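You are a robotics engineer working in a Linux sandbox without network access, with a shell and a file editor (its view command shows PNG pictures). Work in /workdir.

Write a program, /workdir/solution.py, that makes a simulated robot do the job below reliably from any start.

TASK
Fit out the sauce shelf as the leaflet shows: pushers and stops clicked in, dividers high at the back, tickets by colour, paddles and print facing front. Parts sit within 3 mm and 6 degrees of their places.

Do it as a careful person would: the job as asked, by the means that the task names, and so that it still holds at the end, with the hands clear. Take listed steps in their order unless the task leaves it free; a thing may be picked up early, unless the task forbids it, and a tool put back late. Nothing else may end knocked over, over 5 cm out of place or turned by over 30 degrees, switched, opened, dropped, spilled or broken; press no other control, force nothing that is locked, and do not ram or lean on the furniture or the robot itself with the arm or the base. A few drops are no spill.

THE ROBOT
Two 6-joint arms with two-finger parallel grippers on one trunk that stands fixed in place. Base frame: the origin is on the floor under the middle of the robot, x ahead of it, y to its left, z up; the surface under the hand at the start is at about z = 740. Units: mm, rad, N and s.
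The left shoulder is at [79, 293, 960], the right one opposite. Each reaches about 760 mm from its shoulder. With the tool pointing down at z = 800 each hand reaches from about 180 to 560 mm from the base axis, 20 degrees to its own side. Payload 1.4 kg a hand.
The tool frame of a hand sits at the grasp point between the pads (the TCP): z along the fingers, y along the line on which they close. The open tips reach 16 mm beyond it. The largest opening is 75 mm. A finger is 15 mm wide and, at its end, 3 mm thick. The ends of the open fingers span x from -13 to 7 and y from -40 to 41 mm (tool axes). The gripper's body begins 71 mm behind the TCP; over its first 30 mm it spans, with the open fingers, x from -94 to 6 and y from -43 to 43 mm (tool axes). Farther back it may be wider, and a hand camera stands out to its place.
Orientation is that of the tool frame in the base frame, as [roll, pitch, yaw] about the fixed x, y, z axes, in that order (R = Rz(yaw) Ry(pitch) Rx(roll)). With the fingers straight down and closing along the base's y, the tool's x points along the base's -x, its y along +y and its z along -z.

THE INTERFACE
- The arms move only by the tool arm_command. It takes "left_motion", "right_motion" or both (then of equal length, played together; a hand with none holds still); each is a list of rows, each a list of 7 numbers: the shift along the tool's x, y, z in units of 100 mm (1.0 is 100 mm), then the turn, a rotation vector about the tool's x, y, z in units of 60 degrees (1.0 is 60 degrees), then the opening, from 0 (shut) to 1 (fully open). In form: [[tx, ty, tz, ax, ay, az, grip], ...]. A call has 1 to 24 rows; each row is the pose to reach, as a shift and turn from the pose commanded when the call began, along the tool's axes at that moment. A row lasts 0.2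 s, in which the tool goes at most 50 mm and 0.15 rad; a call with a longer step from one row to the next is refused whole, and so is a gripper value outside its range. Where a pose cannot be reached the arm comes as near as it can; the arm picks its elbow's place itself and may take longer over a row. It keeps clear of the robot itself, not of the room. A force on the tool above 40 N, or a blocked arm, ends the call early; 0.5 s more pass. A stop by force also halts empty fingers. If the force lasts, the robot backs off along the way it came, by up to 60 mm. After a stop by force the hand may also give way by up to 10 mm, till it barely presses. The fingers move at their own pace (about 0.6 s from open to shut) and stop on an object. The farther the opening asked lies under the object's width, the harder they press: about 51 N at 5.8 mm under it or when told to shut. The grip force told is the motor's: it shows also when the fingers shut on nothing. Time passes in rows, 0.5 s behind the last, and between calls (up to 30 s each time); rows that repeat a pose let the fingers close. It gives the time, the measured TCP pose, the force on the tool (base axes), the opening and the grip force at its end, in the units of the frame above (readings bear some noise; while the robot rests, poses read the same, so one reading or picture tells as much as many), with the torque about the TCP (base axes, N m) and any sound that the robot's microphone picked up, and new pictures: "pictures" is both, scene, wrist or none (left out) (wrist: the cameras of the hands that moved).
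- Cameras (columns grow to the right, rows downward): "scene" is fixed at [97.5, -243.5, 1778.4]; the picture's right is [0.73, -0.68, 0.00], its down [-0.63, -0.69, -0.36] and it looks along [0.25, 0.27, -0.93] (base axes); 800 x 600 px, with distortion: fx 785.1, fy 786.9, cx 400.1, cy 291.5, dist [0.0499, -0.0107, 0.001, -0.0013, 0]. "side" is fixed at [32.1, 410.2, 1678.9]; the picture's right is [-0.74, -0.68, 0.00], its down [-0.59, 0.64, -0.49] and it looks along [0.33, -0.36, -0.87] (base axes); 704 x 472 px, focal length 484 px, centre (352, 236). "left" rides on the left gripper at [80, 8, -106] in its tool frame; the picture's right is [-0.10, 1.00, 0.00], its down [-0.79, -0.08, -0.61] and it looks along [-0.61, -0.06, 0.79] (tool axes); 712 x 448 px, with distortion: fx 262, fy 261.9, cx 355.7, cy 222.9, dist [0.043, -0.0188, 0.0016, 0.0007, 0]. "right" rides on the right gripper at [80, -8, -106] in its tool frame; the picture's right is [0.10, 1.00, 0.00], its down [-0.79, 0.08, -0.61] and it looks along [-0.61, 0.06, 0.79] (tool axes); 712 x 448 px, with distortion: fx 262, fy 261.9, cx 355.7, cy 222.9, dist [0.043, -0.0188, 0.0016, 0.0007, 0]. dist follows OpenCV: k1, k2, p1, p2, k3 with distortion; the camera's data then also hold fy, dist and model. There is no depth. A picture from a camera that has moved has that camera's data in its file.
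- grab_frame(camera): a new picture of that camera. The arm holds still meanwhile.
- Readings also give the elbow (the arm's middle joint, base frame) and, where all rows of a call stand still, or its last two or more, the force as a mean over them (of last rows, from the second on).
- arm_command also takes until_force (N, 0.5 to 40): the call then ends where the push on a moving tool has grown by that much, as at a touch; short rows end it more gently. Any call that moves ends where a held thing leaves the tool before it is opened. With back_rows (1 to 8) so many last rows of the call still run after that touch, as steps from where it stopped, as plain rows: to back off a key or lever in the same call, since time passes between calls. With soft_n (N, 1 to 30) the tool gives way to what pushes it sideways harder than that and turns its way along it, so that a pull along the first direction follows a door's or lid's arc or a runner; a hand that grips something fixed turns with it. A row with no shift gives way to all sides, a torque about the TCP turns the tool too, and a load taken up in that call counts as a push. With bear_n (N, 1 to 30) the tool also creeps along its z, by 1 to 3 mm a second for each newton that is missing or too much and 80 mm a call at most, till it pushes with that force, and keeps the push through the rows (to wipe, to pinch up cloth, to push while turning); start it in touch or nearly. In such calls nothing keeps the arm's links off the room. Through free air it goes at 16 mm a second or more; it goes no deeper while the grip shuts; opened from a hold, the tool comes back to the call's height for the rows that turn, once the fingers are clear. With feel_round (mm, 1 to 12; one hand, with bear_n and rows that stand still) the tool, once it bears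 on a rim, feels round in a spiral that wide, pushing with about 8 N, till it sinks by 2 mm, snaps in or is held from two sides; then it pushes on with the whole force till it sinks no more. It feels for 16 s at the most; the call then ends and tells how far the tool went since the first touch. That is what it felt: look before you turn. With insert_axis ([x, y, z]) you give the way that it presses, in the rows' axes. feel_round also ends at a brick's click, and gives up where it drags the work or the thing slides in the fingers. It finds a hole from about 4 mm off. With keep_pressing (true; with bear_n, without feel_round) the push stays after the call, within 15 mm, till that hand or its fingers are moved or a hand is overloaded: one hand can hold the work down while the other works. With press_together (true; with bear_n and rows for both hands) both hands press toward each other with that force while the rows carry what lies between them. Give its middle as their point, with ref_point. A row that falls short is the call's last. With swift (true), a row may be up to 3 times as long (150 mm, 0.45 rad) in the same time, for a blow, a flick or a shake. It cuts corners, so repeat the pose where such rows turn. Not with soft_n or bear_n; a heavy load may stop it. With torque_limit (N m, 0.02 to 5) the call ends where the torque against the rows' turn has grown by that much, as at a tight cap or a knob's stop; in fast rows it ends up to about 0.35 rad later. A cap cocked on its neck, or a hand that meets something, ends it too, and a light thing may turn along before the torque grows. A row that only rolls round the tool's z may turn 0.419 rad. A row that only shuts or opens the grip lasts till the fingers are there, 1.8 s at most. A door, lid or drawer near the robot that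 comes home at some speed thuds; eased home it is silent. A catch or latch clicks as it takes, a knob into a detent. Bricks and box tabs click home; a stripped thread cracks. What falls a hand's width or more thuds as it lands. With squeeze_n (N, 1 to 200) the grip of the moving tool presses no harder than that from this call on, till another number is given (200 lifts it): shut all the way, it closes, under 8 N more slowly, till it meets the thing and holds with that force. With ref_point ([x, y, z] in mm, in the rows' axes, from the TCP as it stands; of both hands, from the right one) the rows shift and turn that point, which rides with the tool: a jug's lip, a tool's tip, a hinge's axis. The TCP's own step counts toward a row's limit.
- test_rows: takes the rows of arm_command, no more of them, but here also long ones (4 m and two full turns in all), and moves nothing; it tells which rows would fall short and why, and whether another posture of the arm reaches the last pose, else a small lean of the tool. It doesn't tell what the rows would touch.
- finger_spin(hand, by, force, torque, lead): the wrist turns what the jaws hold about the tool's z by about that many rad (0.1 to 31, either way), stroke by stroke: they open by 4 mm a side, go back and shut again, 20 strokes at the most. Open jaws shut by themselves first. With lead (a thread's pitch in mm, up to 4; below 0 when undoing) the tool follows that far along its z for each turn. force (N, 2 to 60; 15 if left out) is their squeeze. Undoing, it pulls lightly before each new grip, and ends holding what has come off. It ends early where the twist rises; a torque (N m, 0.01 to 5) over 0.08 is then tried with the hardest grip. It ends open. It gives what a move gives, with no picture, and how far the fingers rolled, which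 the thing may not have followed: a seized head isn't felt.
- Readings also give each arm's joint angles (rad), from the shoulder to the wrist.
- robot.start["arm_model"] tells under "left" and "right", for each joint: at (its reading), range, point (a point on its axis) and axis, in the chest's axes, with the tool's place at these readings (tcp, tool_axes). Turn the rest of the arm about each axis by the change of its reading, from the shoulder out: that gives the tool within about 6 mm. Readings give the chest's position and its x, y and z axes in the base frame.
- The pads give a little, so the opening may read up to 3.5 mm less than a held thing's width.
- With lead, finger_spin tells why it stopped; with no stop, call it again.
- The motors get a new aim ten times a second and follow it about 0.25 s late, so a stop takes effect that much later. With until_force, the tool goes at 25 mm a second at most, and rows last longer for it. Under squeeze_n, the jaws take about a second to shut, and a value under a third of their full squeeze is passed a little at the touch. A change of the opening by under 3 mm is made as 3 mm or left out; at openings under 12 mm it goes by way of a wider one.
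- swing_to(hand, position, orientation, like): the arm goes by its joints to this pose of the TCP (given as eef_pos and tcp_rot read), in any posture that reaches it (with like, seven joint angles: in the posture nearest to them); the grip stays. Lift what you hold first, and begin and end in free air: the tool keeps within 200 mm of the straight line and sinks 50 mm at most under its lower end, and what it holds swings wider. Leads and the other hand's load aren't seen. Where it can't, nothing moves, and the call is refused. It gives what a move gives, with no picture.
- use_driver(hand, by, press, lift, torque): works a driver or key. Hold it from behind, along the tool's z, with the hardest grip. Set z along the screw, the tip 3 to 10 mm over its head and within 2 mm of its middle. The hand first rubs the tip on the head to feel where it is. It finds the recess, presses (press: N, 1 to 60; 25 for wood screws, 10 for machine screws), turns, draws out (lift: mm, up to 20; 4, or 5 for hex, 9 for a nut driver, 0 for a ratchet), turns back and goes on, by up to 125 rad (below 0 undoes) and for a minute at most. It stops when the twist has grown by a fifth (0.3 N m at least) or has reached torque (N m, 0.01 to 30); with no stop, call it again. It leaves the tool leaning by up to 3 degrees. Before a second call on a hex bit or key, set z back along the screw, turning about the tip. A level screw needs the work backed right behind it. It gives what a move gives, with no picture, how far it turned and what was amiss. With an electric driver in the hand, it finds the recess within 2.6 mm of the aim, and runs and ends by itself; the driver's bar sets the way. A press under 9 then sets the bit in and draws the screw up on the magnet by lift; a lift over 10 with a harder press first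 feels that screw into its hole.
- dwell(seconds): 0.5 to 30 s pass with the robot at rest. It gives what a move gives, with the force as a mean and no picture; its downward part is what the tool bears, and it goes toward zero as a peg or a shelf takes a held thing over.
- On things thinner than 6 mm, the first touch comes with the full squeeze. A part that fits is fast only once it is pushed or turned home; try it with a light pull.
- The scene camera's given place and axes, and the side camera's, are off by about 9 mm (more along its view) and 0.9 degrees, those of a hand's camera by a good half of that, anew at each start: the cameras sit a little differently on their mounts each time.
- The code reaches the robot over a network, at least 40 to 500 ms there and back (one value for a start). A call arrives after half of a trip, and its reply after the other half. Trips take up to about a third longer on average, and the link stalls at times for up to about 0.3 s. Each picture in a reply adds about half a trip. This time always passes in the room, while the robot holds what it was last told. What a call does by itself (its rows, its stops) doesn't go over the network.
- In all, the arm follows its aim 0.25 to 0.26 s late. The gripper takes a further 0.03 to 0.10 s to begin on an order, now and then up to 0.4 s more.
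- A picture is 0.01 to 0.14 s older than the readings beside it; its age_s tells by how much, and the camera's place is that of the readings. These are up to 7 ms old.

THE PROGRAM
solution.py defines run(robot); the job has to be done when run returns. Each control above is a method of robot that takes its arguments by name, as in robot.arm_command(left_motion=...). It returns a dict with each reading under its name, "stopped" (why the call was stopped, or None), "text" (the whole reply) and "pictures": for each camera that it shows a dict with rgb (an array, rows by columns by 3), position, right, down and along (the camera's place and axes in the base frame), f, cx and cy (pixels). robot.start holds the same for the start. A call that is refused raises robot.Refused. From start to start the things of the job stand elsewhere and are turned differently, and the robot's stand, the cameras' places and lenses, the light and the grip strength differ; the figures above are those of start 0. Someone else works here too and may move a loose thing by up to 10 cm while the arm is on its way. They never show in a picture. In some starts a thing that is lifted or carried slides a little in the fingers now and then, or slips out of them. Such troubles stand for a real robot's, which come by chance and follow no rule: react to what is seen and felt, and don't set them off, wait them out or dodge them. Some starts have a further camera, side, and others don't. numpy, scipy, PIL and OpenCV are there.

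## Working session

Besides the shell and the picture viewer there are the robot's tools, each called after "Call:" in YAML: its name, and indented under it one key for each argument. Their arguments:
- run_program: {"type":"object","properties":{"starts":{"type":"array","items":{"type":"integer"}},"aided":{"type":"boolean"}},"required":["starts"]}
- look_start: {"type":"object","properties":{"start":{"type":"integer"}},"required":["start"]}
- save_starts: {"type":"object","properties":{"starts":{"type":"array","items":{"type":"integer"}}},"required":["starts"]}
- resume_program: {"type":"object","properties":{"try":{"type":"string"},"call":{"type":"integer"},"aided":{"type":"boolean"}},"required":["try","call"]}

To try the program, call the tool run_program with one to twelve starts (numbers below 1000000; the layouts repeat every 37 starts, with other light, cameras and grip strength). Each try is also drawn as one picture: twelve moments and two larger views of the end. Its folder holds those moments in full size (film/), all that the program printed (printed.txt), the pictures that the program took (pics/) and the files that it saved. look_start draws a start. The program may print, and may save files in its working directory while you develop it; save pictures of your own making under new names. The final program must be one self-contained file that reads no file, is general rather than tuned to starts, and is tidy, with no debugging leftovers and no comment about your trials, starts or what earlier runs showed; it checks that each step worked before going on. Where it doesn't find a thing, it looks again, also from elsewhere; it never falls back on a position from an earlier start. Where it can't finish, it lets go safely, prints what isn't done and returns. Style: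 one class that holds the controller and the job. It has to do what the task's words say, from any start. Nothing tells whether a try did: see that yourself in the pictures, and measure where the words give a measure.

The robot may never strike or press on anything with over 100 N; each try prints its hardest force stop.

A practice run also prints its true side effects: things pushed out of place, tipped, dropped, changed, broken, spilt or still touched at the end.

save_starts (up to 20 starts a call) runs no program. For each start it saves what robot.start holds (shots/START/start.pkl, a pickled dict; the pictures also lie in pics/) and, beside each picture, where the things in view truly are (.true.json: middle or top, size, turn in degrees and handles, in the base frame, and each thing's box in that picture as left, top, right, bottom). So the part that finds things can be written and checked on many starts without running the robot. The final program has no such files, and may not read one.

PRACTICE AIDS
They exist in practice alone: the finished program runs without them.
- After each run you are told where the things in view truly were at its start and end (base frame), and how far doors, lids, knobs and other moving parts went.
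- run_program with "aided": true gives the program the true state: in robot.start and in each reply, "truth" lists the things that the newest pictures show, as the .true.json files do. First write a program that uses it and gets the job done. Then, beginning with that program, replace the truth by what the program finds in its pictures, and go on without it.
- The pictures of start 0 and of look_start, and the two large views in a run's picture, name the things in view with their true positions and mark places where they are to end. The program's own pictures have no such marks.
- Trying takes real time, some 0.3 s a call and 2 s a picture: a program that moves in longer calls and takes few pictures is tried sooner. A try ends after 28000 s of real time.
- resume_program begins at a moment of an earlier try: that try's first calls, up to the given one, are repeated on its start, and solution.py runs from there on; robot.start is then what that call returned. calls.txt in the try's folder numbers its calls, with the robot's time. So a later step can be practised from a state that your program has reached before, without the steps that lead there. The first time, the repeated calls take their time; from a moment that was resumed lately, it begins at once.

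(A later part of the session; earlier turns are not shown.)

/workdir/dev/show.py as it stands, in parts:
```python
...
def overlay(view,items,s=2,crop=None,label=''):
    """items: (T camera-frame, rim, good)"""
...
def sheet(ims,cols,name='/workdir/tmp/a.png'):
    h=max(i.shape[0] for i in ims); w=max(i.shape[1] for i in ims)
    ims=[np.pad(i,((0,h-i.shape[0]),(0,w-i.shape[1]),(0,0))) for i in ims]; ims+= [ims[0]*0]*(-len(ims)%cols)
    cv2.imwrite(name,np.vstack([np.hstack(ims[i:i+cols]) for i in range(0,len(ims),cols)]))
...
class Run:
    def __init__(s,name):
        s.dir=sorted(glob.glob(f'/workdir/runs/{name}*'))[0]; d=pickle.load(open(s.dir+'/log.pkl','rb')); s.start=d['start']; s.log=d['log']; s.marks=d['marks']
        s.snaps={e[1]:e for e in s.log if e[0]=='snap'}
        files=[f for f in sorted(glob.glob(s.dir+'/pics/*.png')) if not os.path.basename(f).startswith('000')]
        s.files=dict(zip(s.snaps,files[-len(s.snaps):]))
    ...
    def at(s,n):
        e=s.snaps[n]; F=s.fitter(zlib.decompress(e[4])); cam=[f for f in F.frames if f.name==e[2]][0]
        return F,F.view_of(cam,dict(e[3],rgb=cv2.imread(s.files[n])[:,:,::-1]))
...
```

Call:
run_program:
  starts: [2,4,8,11]

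```text
start 2: the program ran to its end; ended at 400 s after 240 calls; force stops 0; side effects: lanes stop is still touched; picture: runs/026_start2/film.png
truly, at the start (base frame, mm): lane divider middle [450.0, 331.0, 775.0], turned -90.0 degrees; lane divider middle [450.0, 373.0, 775.0], turned -90.0 degrees; lane divider middle [450.0, 415.0, 775.0], turned -90.0 degrees; lane divider middle [450.0, 457.0, 775.0], turned -90.0 degrees; marinara ticket middle [515.0, -233.0, 758.0], turned -90.0 degrees; pesto ticket middle [575.0, -233.0, 758.0], turned -90.0 degrees; alfredo ticket middle [455.0, -233.0, 758.0], turned -90.0 degrees; header sign middle [450.0, 503.0, 800.0], turned 0.0 degrees; pusher middle [288.0, -72.0, 769.0], turned -71.0 degrees; front stop middle [455.0, -137.0, 766.0], turned -90.0 degrees; pusher middle [298.0, -174.0, 769.0], turned -70.0 degrees; front stop middle [515.0, -137.0, 766.0], turned -90.0 degrees; pusher middle [379.0, -219.0, 769.0], turned -63.0 degrees; front stop middle [575.0, -137.0, 766.0], turned -90.0 degrees; sauce shelf middle [460.0, 110.0, 752.0], turned -90.0 degrees; punch carrier middle [495.0, -635.0, 751.0], turned -90.0 degrees
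truly, at the end (base frame, mm): lane divider middle [450.0, 331.0, 775.0], turned -90.0 degrees; lane divider middle [450.0, 373.0, 775.0], turned -90.0 degrees; lane divider middle [450.0, 415.0, 775.0], turned -90.0 degrees; lane divider middle [450.0, 457.0, 775.0], turned -90.0 degrees; marinara ticket middle [515.0, -233.0, 758.0], turned -90.0 degrees; pesto ticket middle [575.0, -233.0, 758.0], turned -90.0 degrees; alfredo ticket middle [455.0, -233.0, 758.0], turned -90.0 degrees; header sign middle [450.0, 503.0, 800.0], turned 0.0 degrees; pusher middle [480.0, 206.0, 783.0], turned -88.0 degrees; front stop middle [247.0, 240.0, 853.0], turned -93.0 degrees; pusher middle [487.0, 30.0, 783.0], turned -88.0 degrees; front stop middle [515.0, -137.0, 766.0], turned -90.0 degrees; pusher middle [484.0, 118.0, 783.0], turned -89.0 degrees; front stop middle [575.0, -137.0, 766.0], turned -90.0 degrees; sauce shelf middle [438.0, 116.0, 752.0], turned -88.0 degrees; punch carrier middle [495.0, -635.0, 751.0], turned -90.0 degrees
Trying again: the left arm stopped short (out of reach)
Trying again: something is in the left hand's way
Trying again: something is in the left hand's way
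Trying again: the left arm stopped short (out of reach)
Trying again: the left arm stopped short (out of reach)
Trying again: something is in the left hand's way
Not parked: something is in the left hand's way
Not fitted: stop, stop, stop, divider, divider, divider, divider, ticket, ticket, ticket, header
calls 240 robot t 400.2 real 335 in calls 305

start 4: the program ran to its end; ended at 370 s after 273 calls; force stops 0; side effects: none; picture: runs/026_start4/film.png
truly, at the start (base frame, mm): lane divider middle [500.0, 181.0, 775.0], turned -90.0 degrees; lane divider middle [500.0, 223.0, 775.0], turned -90.0 degrees; lane divider middle [500.0, 265.0, 775.0], turned -90.0 degrees; lane divider middle [500.0, 307.0, 775.0], turned -90.0 degrees; marinara ticket middle [565.0, -383.0, 758.0], turned -90.0 degrees; pesto ticket middle [625.0, -383.0, 758.0], turned -90.0 degrees; alfredo ticket middle [505.0, -383.0, 758.0], turned -90.0 degrees; header sign middle [500.0, 353.0, 800.0], turned 0.0 degrees; pusher middle [352.0, -209.0, 769.0], turned -75.0 degrees; front stop middle [505.0, -287.0, 766.0], turned -90.0 degrees; pusher middle [357.0, -345.0, 759.0], turned 34.0 degrees; front stop middle [565.0, -287.0, 766.0], turned -90.0 degrees; pusher middle [427.0, -435.0, 759.0], turned 82.0 degrees; front stop middle [625.0, -287.0, 766.0], turned -90.0 degrees; sealed dip cup middle [385.0, 498.0, 760.0], turned -90.0 degrees; frozen spinach stromboli middle [525.0, 498.0, 756.0], turned -93.0 degrees
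truly, at the end (base frame, mm): lane divider middle [500.0, 181.0, 775.0], turned -90.0 degrees; lane divider middle [500.0, 223.0, 775.0], turned -90.0 degrees; lane divider middle [500.0, 265.0, 775.0], turned -90.0 degrees; lane divider middle [500.0, 307.0, 775.0], turned -90.0 degrees; marinara ticket middle [565.0, -383.0, 758.0], turned -90.0 degrees; pesto ticket middle [625.0, -383.0, 758.0], turned -90.0 degrees; alfredo ticket middle [505.0, -383.0, 758.0], turned -90.0 degrees; header sign middle [500.0, 353.0, 800.0], turned 0.0 degrees; pusher middle [513.0, 53.0, 783.0], turned -89.0 degrees; front stop middle [505.0, -287.0, 766.0], turned -90.0 degrees; pusher middle [369.0, -303.0, 761.0], turned 29.0 degrees; front stop middle [565.0, -287.0, 766.0], turned -90.0 degrees; pusher middle [514.0, -35.0, 783.0], turned -89.0 degrees; front stop middle [625.0, -287.0, 766.0], turned -90.0 degrees; sealed dip cup middle [385.0, 498.0, 760.0], turned -90.0 degrees; brown pizza box inner wall middle [480.0, 595.0, 741.0], turned to 0.0 degrees (shut 90.0, open 0.0)
truly, parts that move: brown pizza box left front ear turns from 90 (shut) to 0 (open) degrees: 0 at the start, 0 to 0 on the way, 0 at the end; brown pizza box inner wall turns from 90 (shut) to 0 (open) degrees: 0 at the start, 0 to 0 on the way, 0 at the end
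Trying again: the right arm stopped short (stopped in row 16 (right hand): the held thing left the tool; the commanded pose is now the measured one)
Trying again: no hand can bring a pusher to its place
Trying again: no hand can bring a pusher to its place
Trying again: no hand can bring a pusher to its place
Trying again: no hand can bring a pusher to its place
Trying again: no hand can bring a pusher to its place
Not fitted: pusher, stop, stop, stop, divider, divider, divider, divider, ticket, ticket, ticket, header
calls 273 robot t 369.5 real 292 in calls 259

start 8: the program ran to its end; ended at 895 s after 579 calls; force stops 0; side effects: none; picture: runs/026_start8/film.png
truly, at the start (base frame, mm): lane divider middle [400.0, 131.0, 775.0], turned -90.0 degrees; lane divider middle [400.0, 173.0, 775.0], turned -90.0 degrees; lane divider middle [400.0, 215.0, 775.0], turned -90.0 degrees; lane divider middle [400.0, 257.0, 775.0], turned -90.0 degrees; marinara ticket middle [465.0, -433.0, 758.0], turned -90.0 degrees; pesto ticket middle [525.0, -433.0, 758.0], turned -90.0 degrees; alfredo ticket middle [405.0, -433.0, 758.0], turned -90.0 degrees; header sign middle [400.0, 303.0, 800.0], turned 0.0 degrees; pusher middle [242.0, -247.0, 769.0], turned -69.0 degrees; front stop middle [405.0, -337.0, 766.0], turned -90.0 degrees; pusher middle [271.0, -371.0, 769.0], turned -101.0 degrees; front stop middle [465.0, -337.0, 766.0], turned -90.0 degrees; pusher middle [347.0, -456.0, 769.0], turned -76.0 degrees; front stop middle [525.0, -337.0, 766.0], turned -90.0 degrees; sauce shelf middle [410.0, -90.0, 752.0], turned -90.0 degrees; sauce shelf leaflet middle [678.0, -25.0, 873.0], turned -94.0 degrees
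truly, at the end (base frame, mm): lane divider middle [410.0, -222.0, 785.0], turned -90.0 degrees; lane divider middle [410.0, -134.0, 785.0], turned -90.0 degrees; lane divider middle [410.0, -46.0, 785.0], turned -90.0 degrees; lane divider middle [409.0, 42.0, 785.0], turned -90.0 degrees; marinara ticket middle [304.0, -3.0, 768.0], turned -90.0 degrees; pesto ticket middle [304.0, -91.0, 768.0], turned -90.0 degrees; alfredo ticket middle [304.0, -178.0, 768.0], turned -90.0 degrees; header sign middle [511.0, -90.0, 810.0], turned -90.0 degrees; pusher middle [455.0, -178.0, 783.0], turned -90.0 degrees; front stop middle [331.0, -2.0, 776.0], turned -90.0 degrees; pusher middle [455.0, -90.0, 783.0], turned -90.0 degrees; front stop middle [331.0, -90.0, 776.0], turned -90.0 degrees; pusher middle [455.0, -2.0, 783.0], turned -90.0 degrees; front stop middle [331.0, -178.0, 776.0], turned -90.0 degrees; sealed dip cup middle [285.0, 448.0, 760.0], turned -90.0 degrees; brown pizza box inner wall middle [380.0, 545.0, 741.0], turned to 0.0 degrees (shut 90.0, open 0.0)
truly, parts that move: brown pizza box inner wall turns from 90 (shut) to 0 (open) degrees: 0 at the start, 0 to 0 on the way, 0 at the end; brown pizza box left front ear turns from 90 (shut) to 0 (open) degrees: 0 at the start, 0 to 0 on the way, 0 at the end
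Trying again: something is in the left hand's way
calls 579 robot t 895.3 real 735 in calls 682

start 11: the program ran to its end; ended at 1782 s after 1115 calls; force stops 0; side effects: lanes ticket is still touched; picture: runs/026_start11/film.png
truly, at the start (base frame, mm): lane divider middle [550.0, 131.0, 775.0], turned -90.0 degrees; lane divider middle [550.0, 173.0, 775.0], turned -90.0 degrees; lane divider middle [550.0, 215.0, 775.0], turned -90.0 degrees; lane divider middle [550.0, 257.0, 775.0], turned -90.0 degrees; marinara ticket middle [615.0, -433.0, 758.0], turned -90.0 degrees; pesto ticket middle [675.0, -433.0, 758.0], turned -90.0 degrees; alfredo ticket middle [555.0, -433.0, 758.0], turned -90.0 degrees; header sign middle [550.0, 303.0, 800.0], turned 0.0 degrees; pusher middle [474.0, -315.0, 769.0], turned -75.0 degrees; front stop middle [555.0, -337.0, 766.0], turned -90.0 degrees; pusher middle [418.0, -397.0, 769.0], turned -123.0 degrees; front stop middle [615.0, -337.0, 766.0], turned -90.0 degrees; pusher middle [476.0, -479.0, 769.0], turned -85.0 degrees; front stop middle [675.0, -337.0, 766.0], turned -90.0 degrees; sealed dip cup middle [435.0, 448.0, 760.0], turned -90.0 degrees; brown pizza box left front ear middle [404.0, 598.0, 741.0], turned to 0.0 degrees (shut 90.0, open 0.0)
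truly, at the end (base frame, mm): lane divider middle [471.0, -226.0, 785.0], turned -92.0 degrees; lane divider middle [474.0, -138.0, 785.0], turned -92.0 degrees; lane divider middle [476.0, -50.0, 785.0], turned -92.0 degrees; lane divider middle [479.0, 37.0, 785.0], turned -92.0 degrees; marinara ticket middle [371.0, -4.0, 768.0], turned -92.0 degrees; pesto ticket middle [369.0, -91.0, 768.0], turned -92.0 degrees; alfredo ticket middle [261.0, -487.0, 941.0], turned -118.0 degrees; header sign middle [550.0, 303.0, 800.0], turned 0.0 degrees; pusher middle [523.0, -8.0, 783.0], turned -93.0 degrees; front stop middle [398.0, -4.0, 776.0], turned -92.0 degrees; pusher middle [520.0, -96.0, 783.0], turned -92.0 degrees; front stop middle [396.0, -92.0, 776.0], turned -92.0 degrees; pusher middle [518.0, -184.0, 783.0], turned -92.0 degrees; front stop middle [393.0, -180.0, 776.0], turned -92.0 degrees; sealed dip cup middle [435.0, 448.0, 760.0], turned -90.0 degrees; brown pizza box left front ear middle [404.0, 598.0, 741.0], turned to 0.0 degrees (shut 90.0, open 0.0)
truly, parts that move: brown pizza box left front ear turns from 90 (shut) to 0 (open) degrees: 0 at the start, 0 to 0 on the way, 0 at the end
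Trying again: the ticket doesn't go in
Trying again: the ticket doesn't go in
Trying again: the ticket doesn't go in
Trying again: the ticket doesn't go in
Trying again: the ticket doesn't go in
Trying again: the ticket doesn't go in
Not fitted: ticket, header
calls 1115 robot t 1781.9 real 1678 in calls 1624
```

```bash
cd /workdir && W=170 dev/lg 026_start2 | grep -v "above\|grasp\|MARK" | head -75
```

```text
[46] move pusher0 left cost 5.62 [ 0.63 0. 38.58] [ 0.13 0. -0.99] to [48. 88. 14.] [1. 0. 0.] True
[60] held pusher [ 1.09 0.02 0.06 0.08 0.01 -0.14] 33.20
[71] wiggle 4 [0.98 1.7 3.2 0.88 1.7 3.2 ] [0. 0. 0. 0.] [2.6, -1.9, 0.6] None
[72] wiggle 14 [ 0.89 -1.01 0.47 0.9 -1.01 0.47] [-0. -0. -0. -0.] [0.3, 0.5, 12.0] snap
[77] sits pusher0 [ 0.4 -0.21 -0.8 -0.01 0.03 -0.09]
[77] move pusher1 right cost 8.67 [-23.71 0. 48.55] [ 0.61 0. -0.79] to [48. 0. 14.] [1. 0. 0.] True
[95] held pusher [ 1.05 0.06 0.92 0.09 0.11 -0.07] 51.00
[104] wiggle 4 [0.92 0.63 1.93 0.98 0.63 1.97] [0. 0. 0. 0.] [3.4, 3.0, 0.8] None
[105] wiggle 14 [1.33 1.01 1.38 1.45 1.01 1.42] [-0. -0. -0. -0.] [4.5, 4.4, 13.2] None
[106] wiggle 22 [ 0.62 -0.47 -1.05 0.69 -0.47 -1.2 ] [-0. -0. -0. -0.] [3.7, 3.9, 19.7] snap
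[111] sits pusher1 [ 0.85 -0.02 -0.62 -0.07 0.23 -1.16]
[111] move pusher2 right cost 11.82 [ 0.33 0. 38.12] [ 0.26 0. -0.97] to [ 340.76 -158.33 740. ] [ 0.87 -0.5 0. ] False
[125] held pusher [ 1.05 0.03 1.18 -0.06 -0.06 0.01] 33.20
[135] move pusher2 left cost 7.20 [-23.42 0. 49.62] [ 0.38 0. -0.92] to [ 48. -88. 14.] [1. 0. 0.] True
[154] held pusher [ 0.04 -0.13 0.08 -0.01 0.15 -0.08] 51.00
[165] wiggle 4 [ 0.52 -1.11 9.57 0.53 -1.11 9.58] [0. 0. 0. 0.] [-1.3, 0.3, 3.0] None
[166] wiggle 4 [0.8 0.81 8.23 0.73 0.81 8.58] [-0.05 0.11 -0.05 0.11] [-1.1, 0.1, 1.5] None
[167] wiggle 4 [1.8 0.74 6.35 1.7 0.74 6.53] [-0.13 0.03 -0.13 0.03] [4.7, -3.0, 1.1] None
[168] wiggle 7 [ 0.9 -0.4 1.25 0.85 -0.4 1.42] [-0.31 -0.04 -0.3 -0.04] [5.8, -3.5, 4.6] None
[169] wiggle 14 [1.86 0.53 1.78 1.8 0.53 1.92] [-0. -0. -0. -0.] [0.1, 0.1, 13.1] None
[170] wiggle 22 [-0.65 0.51 0.85 -0.67 0.51 1.08] [-0. -0. -0. -0.] [1.7, -0.4, 20.2] snap
[175] sits pusher2 [ 0.76 -0.05 -0.75 0.08 0.12 0.19]
[175] move stop0 left cost 7.05 [-4.24 0. 42. ] [ 0.71 0. -0.71] to [-79. 88. 10.] [1. 0. 0.] True
[192] fit stop0 BAD sh 0.60 n 123 blur 1.8 chi 1 [-0.82 -0.03 0.28 0. 0.97 0.04]
[192] held stop [-2.22 -0.02 -1.55 0. 0.94 0.04] 59.10
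[203] wiggle 7 [1.09 1.11 7.39 1.18 1.11 7.16] [0. 0. 0. 0.] [1.6, -1.7, 1.4] None
[204] wiggle 7 [0.74 0.56 6.36 0.77 0.56 6.16] [-0.11 -0.11 -0.12 -0.11] [2.1, 0.1, 2.6] None
[205] wiggle 7 [0.42 0.39 4.9 0.52 0.39 4.64] [-0.18 -0.17 -0.19 -0.17] [4.6, -1.5, 1.5] None
[206] wiggle 7 [0.04 0.21 3.24 0.27 0.21 3.01] [-0.22 -0.21 -0.25 -0.21] [1.8, 0.4, 2.2] None
[207] wiggle 14 [0.13 1.61 1.52 0.19 1.61 1.34] [-0. -0. -0. -0.] [2.7, -1.2, 9.6] None
[208] stopped ['t: 348.9', "left hand out of reach, approached as far as the arm can: row 1 (row 1: the arm would meet the robot's body; short by 17.0 mm and 0.052 rad)",
[208] MISHAP the left arm stopped short (out of reach)
[210] MISHAP something is in the left hand's way
[212] MISHAP something is in the left hand's way
[214] stopped ['t: 360.1', "left hand out of reach, approached as far as the arm can: row 2 (row 2: the arm would meet the robot's body; short by 12.0 mm and 0.105 rad)",
[214] MISHAP the left arm stopped short (out of reach)
[224] fit shelf0 BAD sh 0.00 n 813 blur 1.0 chi 91 [-5.58 1.64 -1.03 0.09 0.46 -0.6 ]
[224] SLID shelf0
[230] wiggle 4 [-0.82 1.75 8.24 -0.99 1.74 8.31] [0. 0. 0. 0.] [-0.2, 1.3, 0.9] None
[231] wiggle 7 [-1.26 0.09 5.5 -0.96 0.1 5.63] [ 0.08 -0.17 0.1 -0.17] [0.8, 0.2, 2.2] None
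[232] wiggle 7 [-1.55 -0.51 3.67 -1.21 -0.5 3.81] [ 0.21 -0.18 0.19 -0.18] [0.6, 1.0, 3.6] None
[233] stopped ['t: 388.5', "left hand out of reach, approached as far as the arm can: row 5 (row 5: the arm would meet the robot's body; short by 10.0 mm and 0.035 rad)",
[233] MISHAP the left arm stopped short (out of reach)
[235] MISHAP something is in the left hand's way
```

View /workdir/runs/026_start2/film.png

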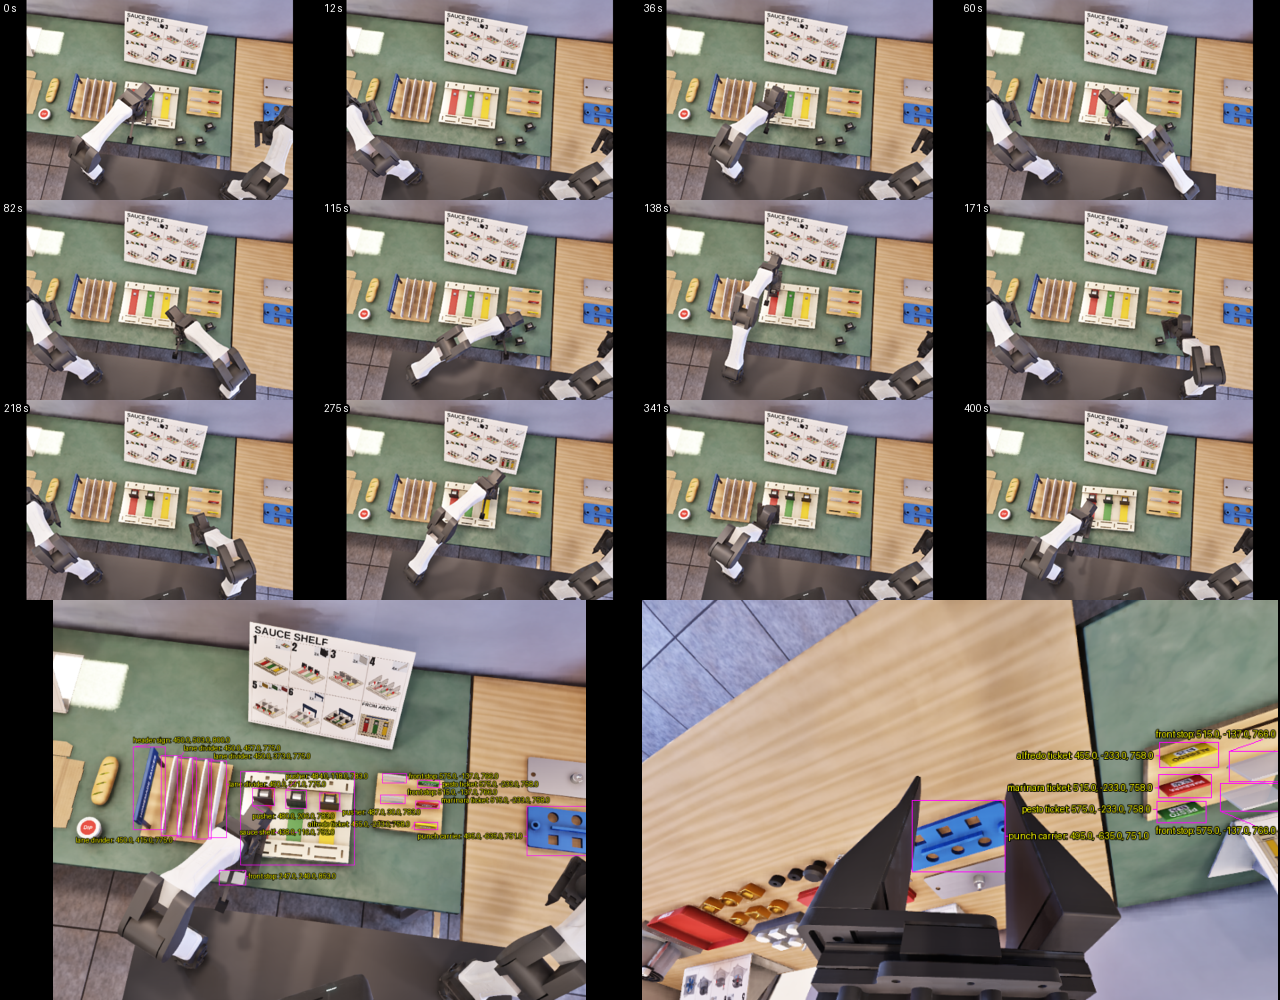

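```bash
cd /workdir && W=150 dev/lg 026_start11 0 640| grep -v "grasp\|MARK\|held\|wiggle" | awk '{ if ($2=="above") printf "A "; else print }' | head -70
```

```text
[55] slide -0.02 5.44 [-0.03 0.14 0. -0. -0. -0.07] [ 0.72 -0.77 -0.17]
[58] slide -2.80 6.54 [-2.8 0.03 -0. -0. -0. -0.32] [-0.45 -0.82 2.04]
[61] slide -3.82 7.86 [-3.82 -0.23 -0.01 0. -0.01 -0.33] [-0.83 -0.82 2.81]
[64] slide -7.16 8.90 [-7.16 -0.18 -0.03 0.01 -0.01 -0.34] [-1.22 -0.73 3.82]
[67] slide -10.15 9.98 [-10.15 0.03 -0.04 -0. -0.01 -0.52] [-1.53 -0.69 4.66]
[70] slide -14.32 10.92 [-14.32 -0.18 -0.04 0. -0.01 -0.73] [-1.75 -0.51 5.3 ]
[73] slide -17.93 11.93 [-17.95 0.21 -0.04 -0.01 -0.01 -0.89] [-1.97 -0.16 5.57]
[76] slide -22.85 12.78 [-22.87 -0.05 -0.03 -0.01 -0.01 -1.07] [-2. 0.06 6.02]
[79] slide -29.12 13.47 [-29.13 -0.4 -0.03 -0.02 -0.02 -1.09] [-2.02 0.15 6.16]
[82] slide -38.93 13.73 [-38.91 -1.27 -0.01 -0.02 -0.03 -1.16] [-1.96 0.08 6.4 ]
[85] slide -48.44 14.00 [-48.4 -2.05 0.01 -0.03 -0.04 -1.3 ] [-1.93 -0.15 6.35]
[88] slide -58.53 14.00 [-58.45 -3.17 0.03 -0.03 -0.04 -1.36] [-1.76 -0.38 6.14]
[91] slide -67.01 14.00 [-66.9 -3.93 0.03 -0.01 -0.06 -1.58] [-1.74 -0.53 5.94]
[94] slide -73.30 14.00 [-73.17 -4.42 0.04 -0. -0.07 -1.59] [-1.79 -0.68 5.87]
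[97] slide -79.17 14.00 [-79.02 -4.89 0.06 -0. -0.07 -1.67] [-1.78 -0.7 5.77]
[100] slide -83.46 14.00 [-83.32 -4.94 0.05 0. -0.09 -1.66] [-1.76 -0.82 5.6 ]
[103] slide -84.47 14.00 [-84.32 -5.26 0.05 0.01 -0.09 -1.71] [-1.7 -0.89 5.67]
[106] slide -84.41 14.00 [-84.25 -5.3 0.04 0.01 -0.1 -1.71] [-1.71 -0.88 5.66]
[109] slide -84.40 14.00 [-84.24 -5.31 0.04 0.01 -0.11 -1.7 ] [-1.71 -0.87 5.69]
[112] slide -84.38 14.00 [-84.22 -5.3 0.04 0.01 -0.11 -1.7 ] [-1.71 -0.87 5.71]
[115] slide -84.45 14.00 [-84.29 -5.31 0.05 0.02 -0.11 -1.7 ] [-1.71 -0.86 5.72]
[118] slide -84.40 14.00 [-84.24 -5.28 0.05 0.01 -0.12 -1.73] [-1.72 -0.83 5.66]
[121] slide -84.50 14.00 [-84.35 -5.16 0.06 0.01 -0.12 -1.74] [-1.71 -0.85 5.75]
[124] slide -84.46 14.00 [-84.31 -5.2 0.06 0.01 -0.13 -1.73] [-1.71 -0.86 5.69]
[126] move pusher0 right cost 7.27 [-23.42 0. 49.62] [ 0.38 0. -0.92] to [48. 88. 14.] [1. 0. 0.] True
A [156] sits pusher0 [ 0.7 0.03 -1.37 -0.09 0.34 -1.07]
[156] move pusher1 right cost 5.18 [ 0.33 0. 38.12] [ 0.26 0. -0.97] to [48. 0. 14.] [1. 0. 0.] True
A [185] sits pusher1 [ 0.55 -0.14 -1.19 -0.24 0.24 -0.37]
[185] move pusher2 right cost 5.09 [ 0.33 0. 38.12] [ 0.26 0. -0.97] to [ 48. -88. 14.] [1. 0. 0.] True
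A [218] sits pusher2 [ 0.8 -0. -1.07 -0.05 0.21 -0.2 ]
[218] move stop0 right cost 5.30 [-3.67 0. 44.12] [ 0.26 0. -0.97] to [-79. 88. 10.] [1. 0. 0.] True
A [251] sits stop0 [ 0.25 -0. -0.02 0.1 0.27 -0.05]
[251] move stop1 right cost 5.33 [-3.92 0. 43.62] [ 0.38 0. -0.92] to [-79. 0. 10.] [1. 0. 0.] True
A [286] sits stop1 [ 0.3 0.06 -0.19 0.12 0.18 -0.09]
[286] move stop2 right cost 6.13 [-4.1 0. 43.1] [ 0.5 0. -0.87] to [-79. -88. 10.] [1. 0. 0.] True
[291] fit stop2 BAD sh 0.47 n 95 blur 1.3 chi 18 [ 1.58 0.63 -0.34 -0.42 2.78 0.01]
[291] SLID stop2
A [329] sits stop2 [ 0.16 0.04 0.18 -0.31 0.24 -0.32]
[329] move divider0 right cost 8.38 [ 5.79 0. 49.45] [ 0.79 0. -0.61] to [ 0. -132. 11.] [1. 0. 0.] True
[341] fit divider0 BAD sh 0.66 n 78 blur 12.7 chi 8 [ 8.26 0.5 -1.9 -0.7 0.08 -0.46]
A A [384] sits divider0 [-0.01 0.04 -0.37 -0.41 0.13 -0.23]
[384] move divider1 left cost 7.08 [ 5.76 0. 50. ] [ 0.71 0. -0.71] to [ 0. -44. 11.] [1. 0. 0.] True
A [419] sits divider1 [-0.01 -0. -0.53 0.32 0.09 -0.07]
[419] move divider2 left cost 5.52 [ 5.9 0. 51.1] [ 0.5 0. -0.87] to [ 0. 44. 11.] [1. 0. 0.] True
A [449] sits divider2 [-0.04 0.41 -0.7 0.07 0.71 -0.08]
[449] move divider3 left cost 11.18 [34.08 0. 58.62] [ 0.38 0. -0.92] to [ 0. 132. 11.] [1. 0. 0.] True
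A [489] sits divider3 [-0.05 -0.06 -0.85 0.31 0.64 -0.03]
[489] move ticket0 right cost 7.02 [-6.1 0. 34.1] [ 0.5 0. -0.87] to [-106. 88. 10.] [1. 0. 0.] True
A A [537] sits ticket0 [ 0.32 -0.3 -1.18 0.35 1.16 0.22]
[537] move ticket1 right cost 7.22 [-6.21 0. 33.55] [ 0.61 0. -0.79] to [-106. 0. 10.] [1. 0. 0.] True
[561] fit rack1 BAD sh 0.62 n 87 blur 1.6 chi 10 [ 2.54 -2.87 -0.87 -0.2 0.06 -0.36]
[561] fit shelf0 BAD sh 0.36 n 996 blur 0.9 chi 58 [ 2.14 2.87 1. 0.61 -0.14 0.44]
[561] SLID shelf0
[561] fit ticket1 BAD sh 0.68 n 94 blur 1.1 chi 0 [ 0.07 0.03 0.07 -0.05 -0.18 0.03]
A [576] sits ticket1 [ 0.23 -0.07 -0.95 0.36 1.1 0.34]
[576] move ticket2 right cost 6.89 [-5.92 0. 34.62] [ 0.38 0. -0.92] to [-106. -88. 10.] [1. 0. 0.] True
[598] fit rack1 BAD sh 0.59 n 37 blur 1.0 chi 16 [ 3.22 0.68 4.43 0.42 -0.24 -0.26]
A [611] fit rack1 BAD sh 0.57 n 35 blur 0.9 chi 9 [ 1.62 0.57 2.67 0.26 -0.15 -0.11]
A [624] fit rack1 BAD sh 0.65 n 37 blur 0.9 chi 18 [ 2.64 0.73 3.88 0.37 -0.24 -0.2 ]
A [637] fit rack1 BAD sh 0.58 n 38 blur 0.9 chi 16 [ 2.77 0.62 3.78 0.36 -0.24 -0.21]
A 
```

```bash
cd /workdir && export OMP_NUM_THREADS=1; W=150 dev/lg 026_start11 500 625| grep -v "MARK\|rack" | head -62; python dev/show.py 026_start11 full 561 598 611 103
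```

```text
[500] grasp ticket [ 0.68 1.07 -0.52 0.02 -0.03 0.02]
[505] held ticket [ 1.66 0.1 -0.62 0.06 -1.68 0.03] 55.10
[514] above [ 0.3 0.85 10.82 0.29 0.85 10.96]
[515] wiggle 4 [ 0.35 0.32 10.23 0.5 0.31 10.26] [0. 0. 0. 0.] [-0.8, -1.3, 1.2] None
[516] wiggle 4 [ 1.22 -0.2 9.85 1.32 -0.2 9.78] [-0.03 -0.03 -0.05 -0.03] [-2.4, -1.5, 1.0] None
[517] wiggle 4 [ 1.41 -0.28 9.79 1.62 -0.3 9.81] [-0.16 -0.01 -0.18 -0.01] [1.3, -0.5, 2.3] None
[518] wiggle 4 [ 0.93 -0.04 9.32 1.17 -0.06 9.33] [-0.3 0.02 -0.34 0.02] [-0.3, -0.5, 2.5] None
[519] wiggle 4 [1.53 1.2 8.93 1.75 1.19 9.33] [-0.39 0.02 -0.46 0.02] [3.0, -0.3, 0.7] None
[520] wiggle 4 [1.77 0.74 7.99 2.01 0.72 8.38] [-0.54 -0.1 -0.64 -0.09] [3.2, 1.3, 1.6] None
[521] wiggle 7 [ 1.27 -0.26 3.99 1.73 -0.29 4.31] [-0.72 -0.17 -0.84 -0.17] [2.1, 0.5, 2.4] None
[528] above [ 0.47 -0.24 10.45 0.42 -0.23 10.4 ]
[529] wiggle 4 [ 2.25 -0.51 9.7 2.53 -0.52 10.06] [0. 0. 0. 0.] [2.0, 1.5, 0.1] None
[530] wiggle 4 [ 2.22 -0.83 7.8 2.68 -0.86 8.13] [-0.2 0.05 -0.2 0.05] [0.7, 1.4, 0.2] None
[531] wiggle 7 [1.59 1.38 2.95 1.85 1.36 3.51] [-0.4 0.13 -0.4 0.14] [2.9, 1.2, 1.8] None
[532] wiggle 8 [ 1.96 1.03 -0.21 2.28 1.01 0.45] [-0. -0. -0. 0.] [1.7, 2.8, 3.6] None
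[537] sits ticket0 [ 0.32 -0.3 -1.18 0.35 1.16 0.22]
[537] move ticket1 right cost 7.22 [-6.21 0. 33.55] [ 0.61 0. -0.79] to [-106. 0. 10.] [1. 0. 0.] True
[549] grasp ticket [ 0.54 -2.15 1.53 -0.17 -0.01 -0.27]
[556] held ticket [ 1.37 0.08 -0.72 0.04 -3. 0.03] 55.00
[561] fit shelf0 BAD sh 0.36 n 996 blur 0.9 chi 58 [ 2.14 2.87 1. 0.61 -0.14 0.44]
[561] SLID shelf0
[561] fit ticket1 BAD sh 0.68 n 94 blur 1.1 chi 0 [ 0.07 0.03 0.07 -0.05 -0.18 0.03]
[564] above [ 1.27 -0.03 10.03 1.52 -0.04 9.96]
[565] wiggle 4 [0.81 0.03 9.44 0.92 0.02 9.38] [0. 0. 0. 0.] [3.3, 2.6, 1.8] None
[566] wiggle 4 [0.48 0.43 9.25 0.53 0.43 9.29] [-0.08 -0. -0.09 -0. ] [2.5, 1.6, 0.6] None
[567] wiggle 4 [ 1.54 -1.48 8.79 1.9 -1.5 8.93] [-0.13 -0.05 -0.15 -0.05] [2.9, 3.4, -0.5] None
[568] wiggle 7 [ 1.16 -0.26 6.78 1.36 -0.27 6.91] [-0.28 0.1 -0.34 0.1 ] [2.1, 0.3, 1.6] None
[569] wiggle 7 [1.21 0.28 3.76 1.47 0.26 4.01] [-0.4 0.13 -0.47 0.13] [3.7, 0.7, 1.5] None
[570] wiggle 7 [ 0.94 -0. 0.83 1.22 -0.02 1.09] [-0.52 0.1 -0.62 0.11] [2.6, -1.5, 1.6] None
[571] wiggle 8 [ 0.87 -0.1 0.41 1.21 -0.11 0.66] [-0. 0. -0. 0.] [-0.3, -1.1, 5.5] None
[576] sits ticket1 [ 0.23 -0.07 -0.95 0.36 1.1 0.34]
[576] move ticket2 right cost 6.89 [-5.92 0. 34.62] [ 0.38 0. -0.92] to [-106. -88. 10.] [1. 0. 0.] True
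[588] grasp ticket [ 1. -1.73 0.06 -0.23 -0.22 -0.1 ]
[593] held ticket [ 1.89 0.05 0.08 0.03 -1.75 -0. ] 55.00
[600] above [-1.44 -0.92 10.34 -1.24 -0.93 10.34]
[601] wiggle 4 [-1.19 0.02 10.39 -1.12 0.02 10.3 ] [0. 0. 0. 0.] [-0.2, -1.0, 3.2] None
[602] wiggle 4 [ 1.65 3.19 9.95 1.69 3.18 10.72] [ 0.12 -0. 0.11 -0. ] [-0.7, -0.6, 3.2] None
[603] wiggle 4 [ 1.89 3.1 9.59 2.08 3.09 10.49] [-0.05 -0.2 -0.06 -0.2 ] [0.0, 0.5, 2.3] None
[604] wiggle 4 [ 2.52 1.95 9.67 2.83 1.92 10.42] [-0.24 -0.4 -0.26 -0.4 ] [-0.7, -1.1, 4.3] None
[605] wiggle 4 [ 0.97 0.57 10.01 1.02 0.57 9.95] [-0.44 -0.6 -0.46 -0.59] [-0.5, -0.1, 0.9] None
[606] wiggle 4 [ 1.3 0.9 10.17 1.15 0.9 10.09] [-0.53 -0.65 -0.56 -0.65] [1.9, -0.3, 2.6] None
[607] wiggle 4 [ 1.47 -0.5 10.11 1.57 -0.5 10.07] [-0.66 -0.74 -0.67 -0.74] [2.0, 0.6, 1.1] None
[613] above [0.15 0.02 9.82 0.11 0.03 9.96]
[614] wiggle 4 [-0.31 0.91 9.98 -0.42 0.91 10.08] [0. 0. 0. 0.] [-0.2, -0.2, 3.1] None
[615] wiggle 4 [-0.3 -0.38 9.63 0.18 -0.41 9.78] [ 0.03 -0.09 0.04 -0.09] [-1.5, -1.3, 2.8] None
[616] wiggle 4 [-0.59 1.63 10.33 -0.73 1.64 10.4 ] [ 0.06 -0.05 0.02 -0.05] [1.3, 0.4, 3.3] None
[617] wiggle 4 [-0.34 1.11 10.2 -0.36 1.12 10.37] [ 0.12 -0.21 0.1 -0.21] [1.8, 1.0, 3.4] None
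[618] wiggle 4 [-0.73 2.18 10.24 -0.96 2.19 10.35] [ 0.15 -0.33 0.13 -0.32] [2.6, 1.1, 0.6] None
[619] wiggle 4 [0.8 0.75 9.85 0.8 0.74 9.87] [ 0.23 -0.53 0.23 -0.52] [2.0, 0.5, 2.1] None
[620] wiggle 4 [ 0.84 -0.08 10.3 0.94 -0.08 10.11] [ 0.15 -0.6 0.15 -0.6 ] [1.3, 1.0, 3.1] None
```

View /workdir/tmp/a.png

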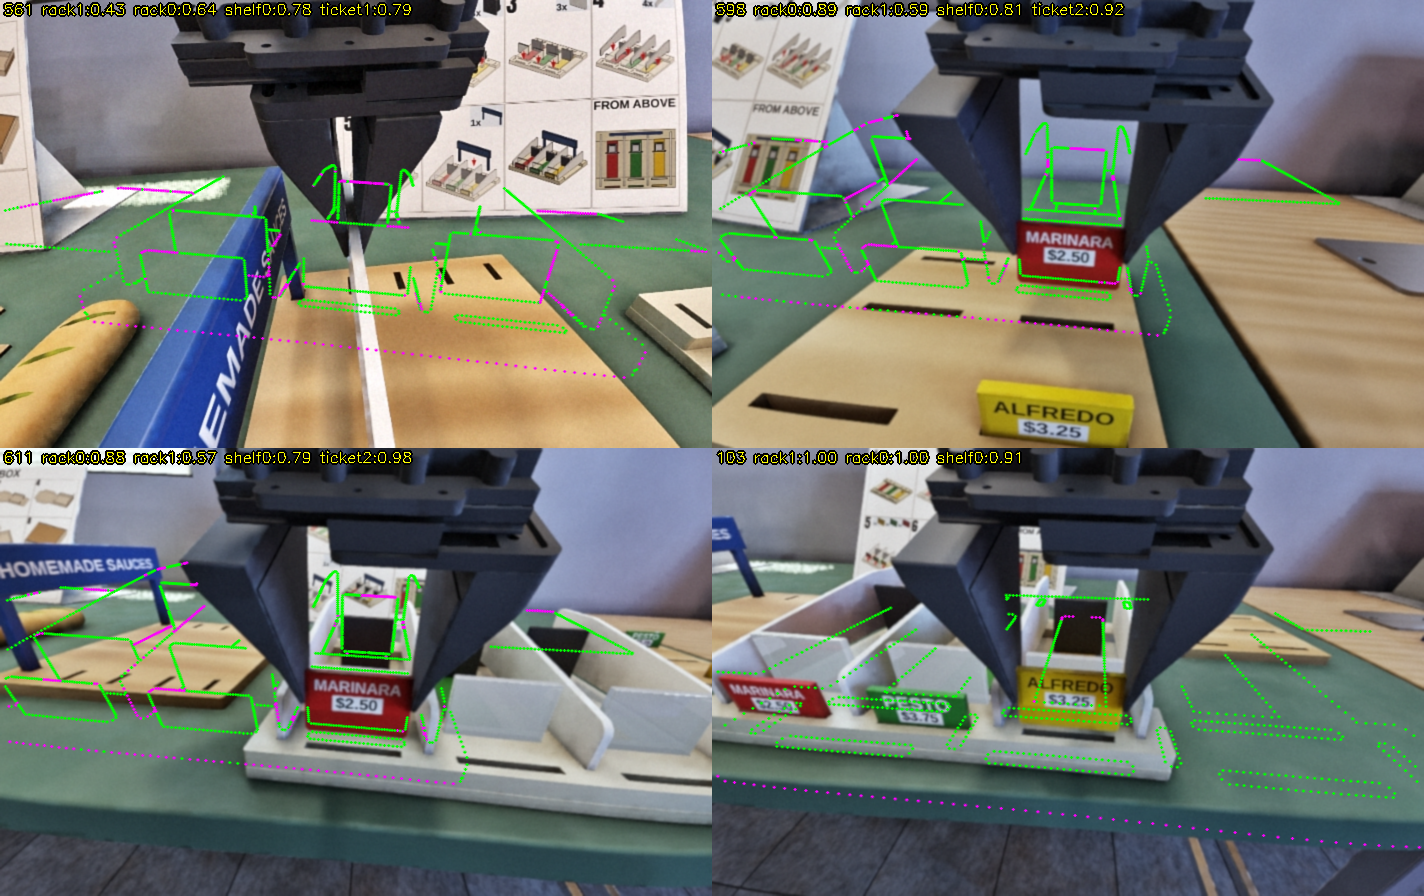

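```bash
cd /workdir && export OMP_NUM_THREADS=1; sed -i "s|files=\[f for f in sorted(glob.glob(s.dir+'/pics/\*.png'))|files=[f for f in sorted(glob.glob(s.dir+'/pics/*.png'),key=lambda f:int(os.path.basename(f).split('_')[0]))|" dev/show.py; python dev/show.py 026_start11 big 611
```

```text
(no output)
```

View /workdir/tmp/a.png

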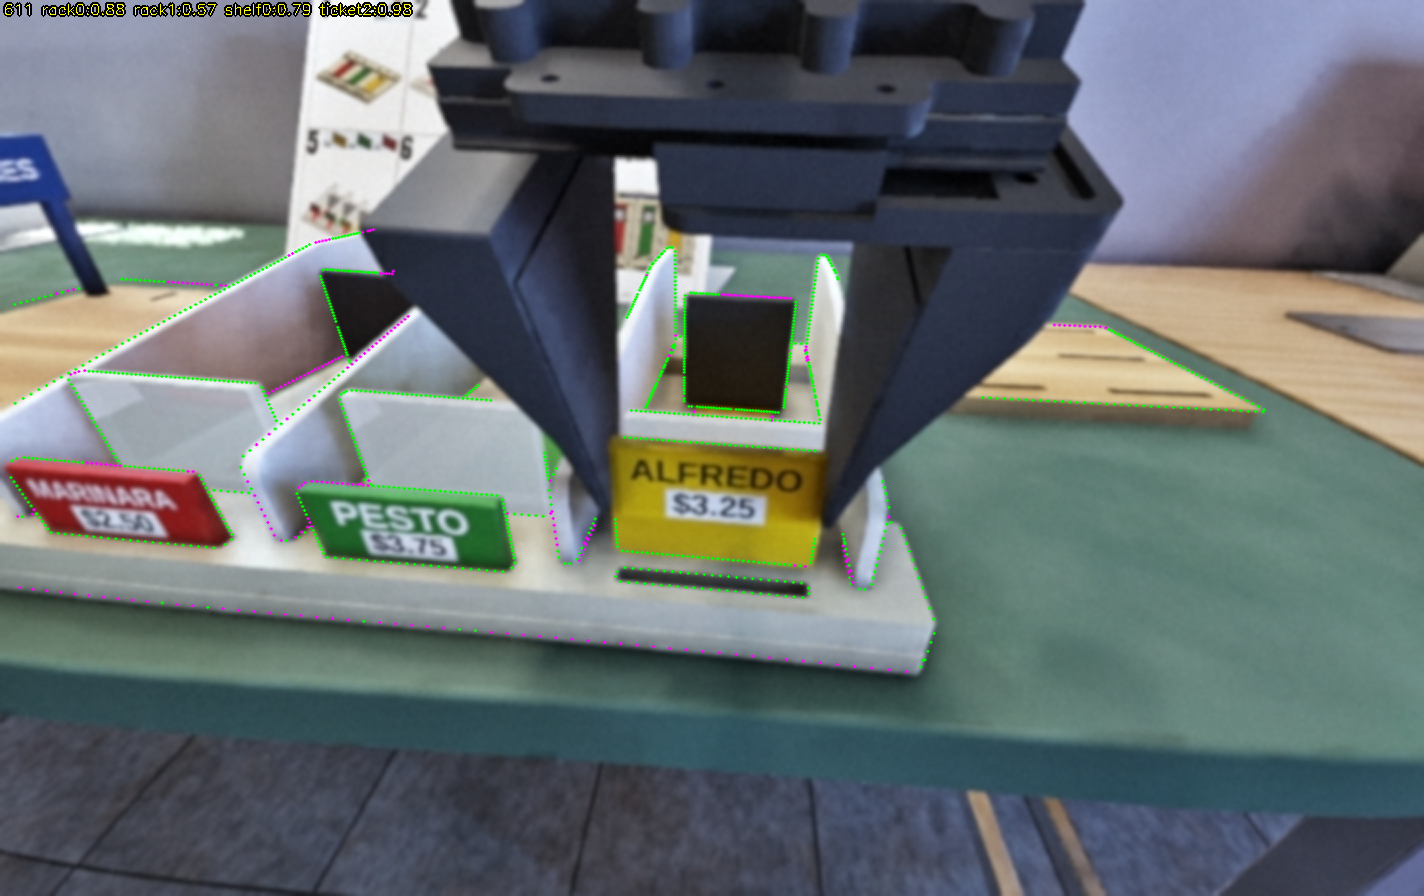

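```bash
cd /workdir && export OMP_NUM_THREADS=1; cat dev/faces.py; python - <<'E'
import sys; sys.path[:0]=['/workdir/dev']
from show import *
R=Run('026_start11'); ims=[]
for n in (500,505,512,556,593,611):
    n=min(R.snaps,key=lambda k:abs(k-n)); F,v=R.at(n); fits=[e for e in R.log if e[0]=='fit' and e[1]==n and e[2].startswith('ticket')][-1:]
    ims.append(overlay(v,[(e[3],Record(points=e[4][::3]),e[5][::3]) for e in fits],3.6,(470,330),str(n)))
sheet(ims,3)
E
```

```text
"""per-face offsets of shapes from pictures of things at true poses"""
from show import *
def bundle(items, free):
    """items: list of (view, [(name, shape, T_world)], camera T guess); free: names whose faces may move"""
    keys={}; rows=[]
    for k,(v,placed,C) in enumerate(items):
        for it,reach in enumerate((9,6,5,5)):
            R=[]
            for name,form,T in placed:
                sc=v.hands+[(f,inv(C)@U) for n,f,U in placed if U is not T]
                rim=ShelfFitter.outline(v,form,inv(C)@T,sc)
                if len(rim.points)<5: continue
                px,nn,rate=trace(v,rim,inv(C)@T); off,st=seek_edges(v,rim,px,nn,reach)
                R.append((name,rim,rate,rate@adjoint(inv(T)@C),off,st))
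            if not R: break
            J=np.vstack([r[3] for r in R]); off=np.concatenate([r[4] for r in R]); st=np.concatenate([r[5] for r in R]); m=off
            fr=np.concatenate([np.full(len(r[4]),.3 if r[0] in free else 1) for r in R])
            for w in (reach/2,reach/3,1.2):
                W=fr*np.clip(st/8-.2,0,1)/(1+(m/w)**2)**2
                s=np.linalg.solve(J.T*W@J+inv(spread(2,2,2,1,1,1)),J.T*W@off); m=off-J@s
            if it<3: C=C@inv(step_pose(s))
        if not R or (np.abs(m)<1.5).mean()<.6 or len(m)<150: continue
        for name,rim,rate,J,off,st in R:
            for i in np.flatnonzero(st>4):
                e={('cam',k,j):J[i,j] for j in range(6)}
                if name in free:
                    D=np.linalg.pinv(rim.faces[i])
                    for f,d in zip(rim.faces[i],D.T): e[(name,int(rim.owner[i]),tuple((f.round(2)+0).tolist()))]=rate[i,:3]@d
                    e[(name,int(rim.owner[i]),'radius')]=rate[i,:3]@(rim.outward[i]-D.sum(1))
                rows.append((e,off[i]))
    for e,_ in rows:
        for key in e: keys.setdefault(key,len(keys))
    A=np.zeros((len(rows),len(keys))); b=np.array([r[1] for r in rows])
    for i,(e,_) in enumerate(rows):
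        for key,x in e.items(): A[i,keys[key]]=x
    P=np.diag([1e-3 if key[0]=='cam' else 1 for key in keys]); m=b
    for w in (5,3,2,1,1,.7):
        W=1/(1+(m/w)**2)**2; H=A.T*W@A+P; s=np.linalg.solve(H,A.T*W@b); m=b-A@s
    sd=np.sqrt(np.diag(inv(H)))
    print('pics',len({k[1] for k in keys if k[0]=='cam'}),'rows',len(b),'median',np.median(abs(m)))
    for key in sorted((k for k in keys if k[0]!='cam'),key=str):
        if sd[keys[key]]<.6: print(key,'%.2f +- %.2f'%(s[keys[key]],sd[keys[key]]))
def true_scene(F,sx,sy):
    S=pose(sx,sy,740); base={id(F.shelf):S,id(F.small_rack):S@pose(55,-295),id(F.long_rack):S@pose(-10,305)}
    out=[('shelf',F.shelf.shape,S),('small',F.small_rack.shape,base[id(F.small_rack)]),('long',F.long_rack.shape,base[id(F.long_rack)])]
    for p in F.parts:
        if id(p.parent) in base:
            T=p.T.copy(); T[:3,:3]=T[:3,:3].round(); 
            c=np.array([(x,y,z) for x in (-60,0,60,48,-79,-106,101) for y in (48,-48,-84,-42,0,42,88,-88)+((44,-44,132,-132) if p.parent is F.shelf else ()) for z in ([dict(pusher=14,divider=11).get(p.name,10)] if p.parent is F.shelf else [1 if p.name=='divider' else 0]) if not (p.parent is F.shelf and abs(y) in (42,48,84))])
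            T[:3,3]=c[norm(c-T[:3,3],axis=1).argmin()]
            out.append((p.name,p.shape,base[id(p.parent)]@T))
    return out,S
def gather(run,sx,sy,lo=0,hi=1e9):
    R=Run(run); items=[]
    for n,e in R.snaps.items():
        if e[2] in('left','right') and lo<=n<=hi:
            F,v=R.at(n); placed,S=true_scene(F,sx,sy); C=S@inv(F.shelf.T)@v.T
            for f in R.log:
                if f[0]=='fit' and f[1]==n and f[2]=='shelf0' and f[6]: C=S@inv(f[3])
            for a in F.arms:
                if a.load: v.hands.append((a.load.shape,inv(v.T)@F.where(a.load)))
            v.hands+=[(p.shape,inv(v.T)@p.T) for p in F.pushers if p.parent is None and p.T is not None]
            items.append((v,placed,C))
    return items
if __name__=='__main__':
    a=sys.argv[2:]; items=[]
    for s in a:
        r,*x=s.split(','); items+=gather(r,*map(float,x))
    bundle(items,sys.argv[1].split(','))
```

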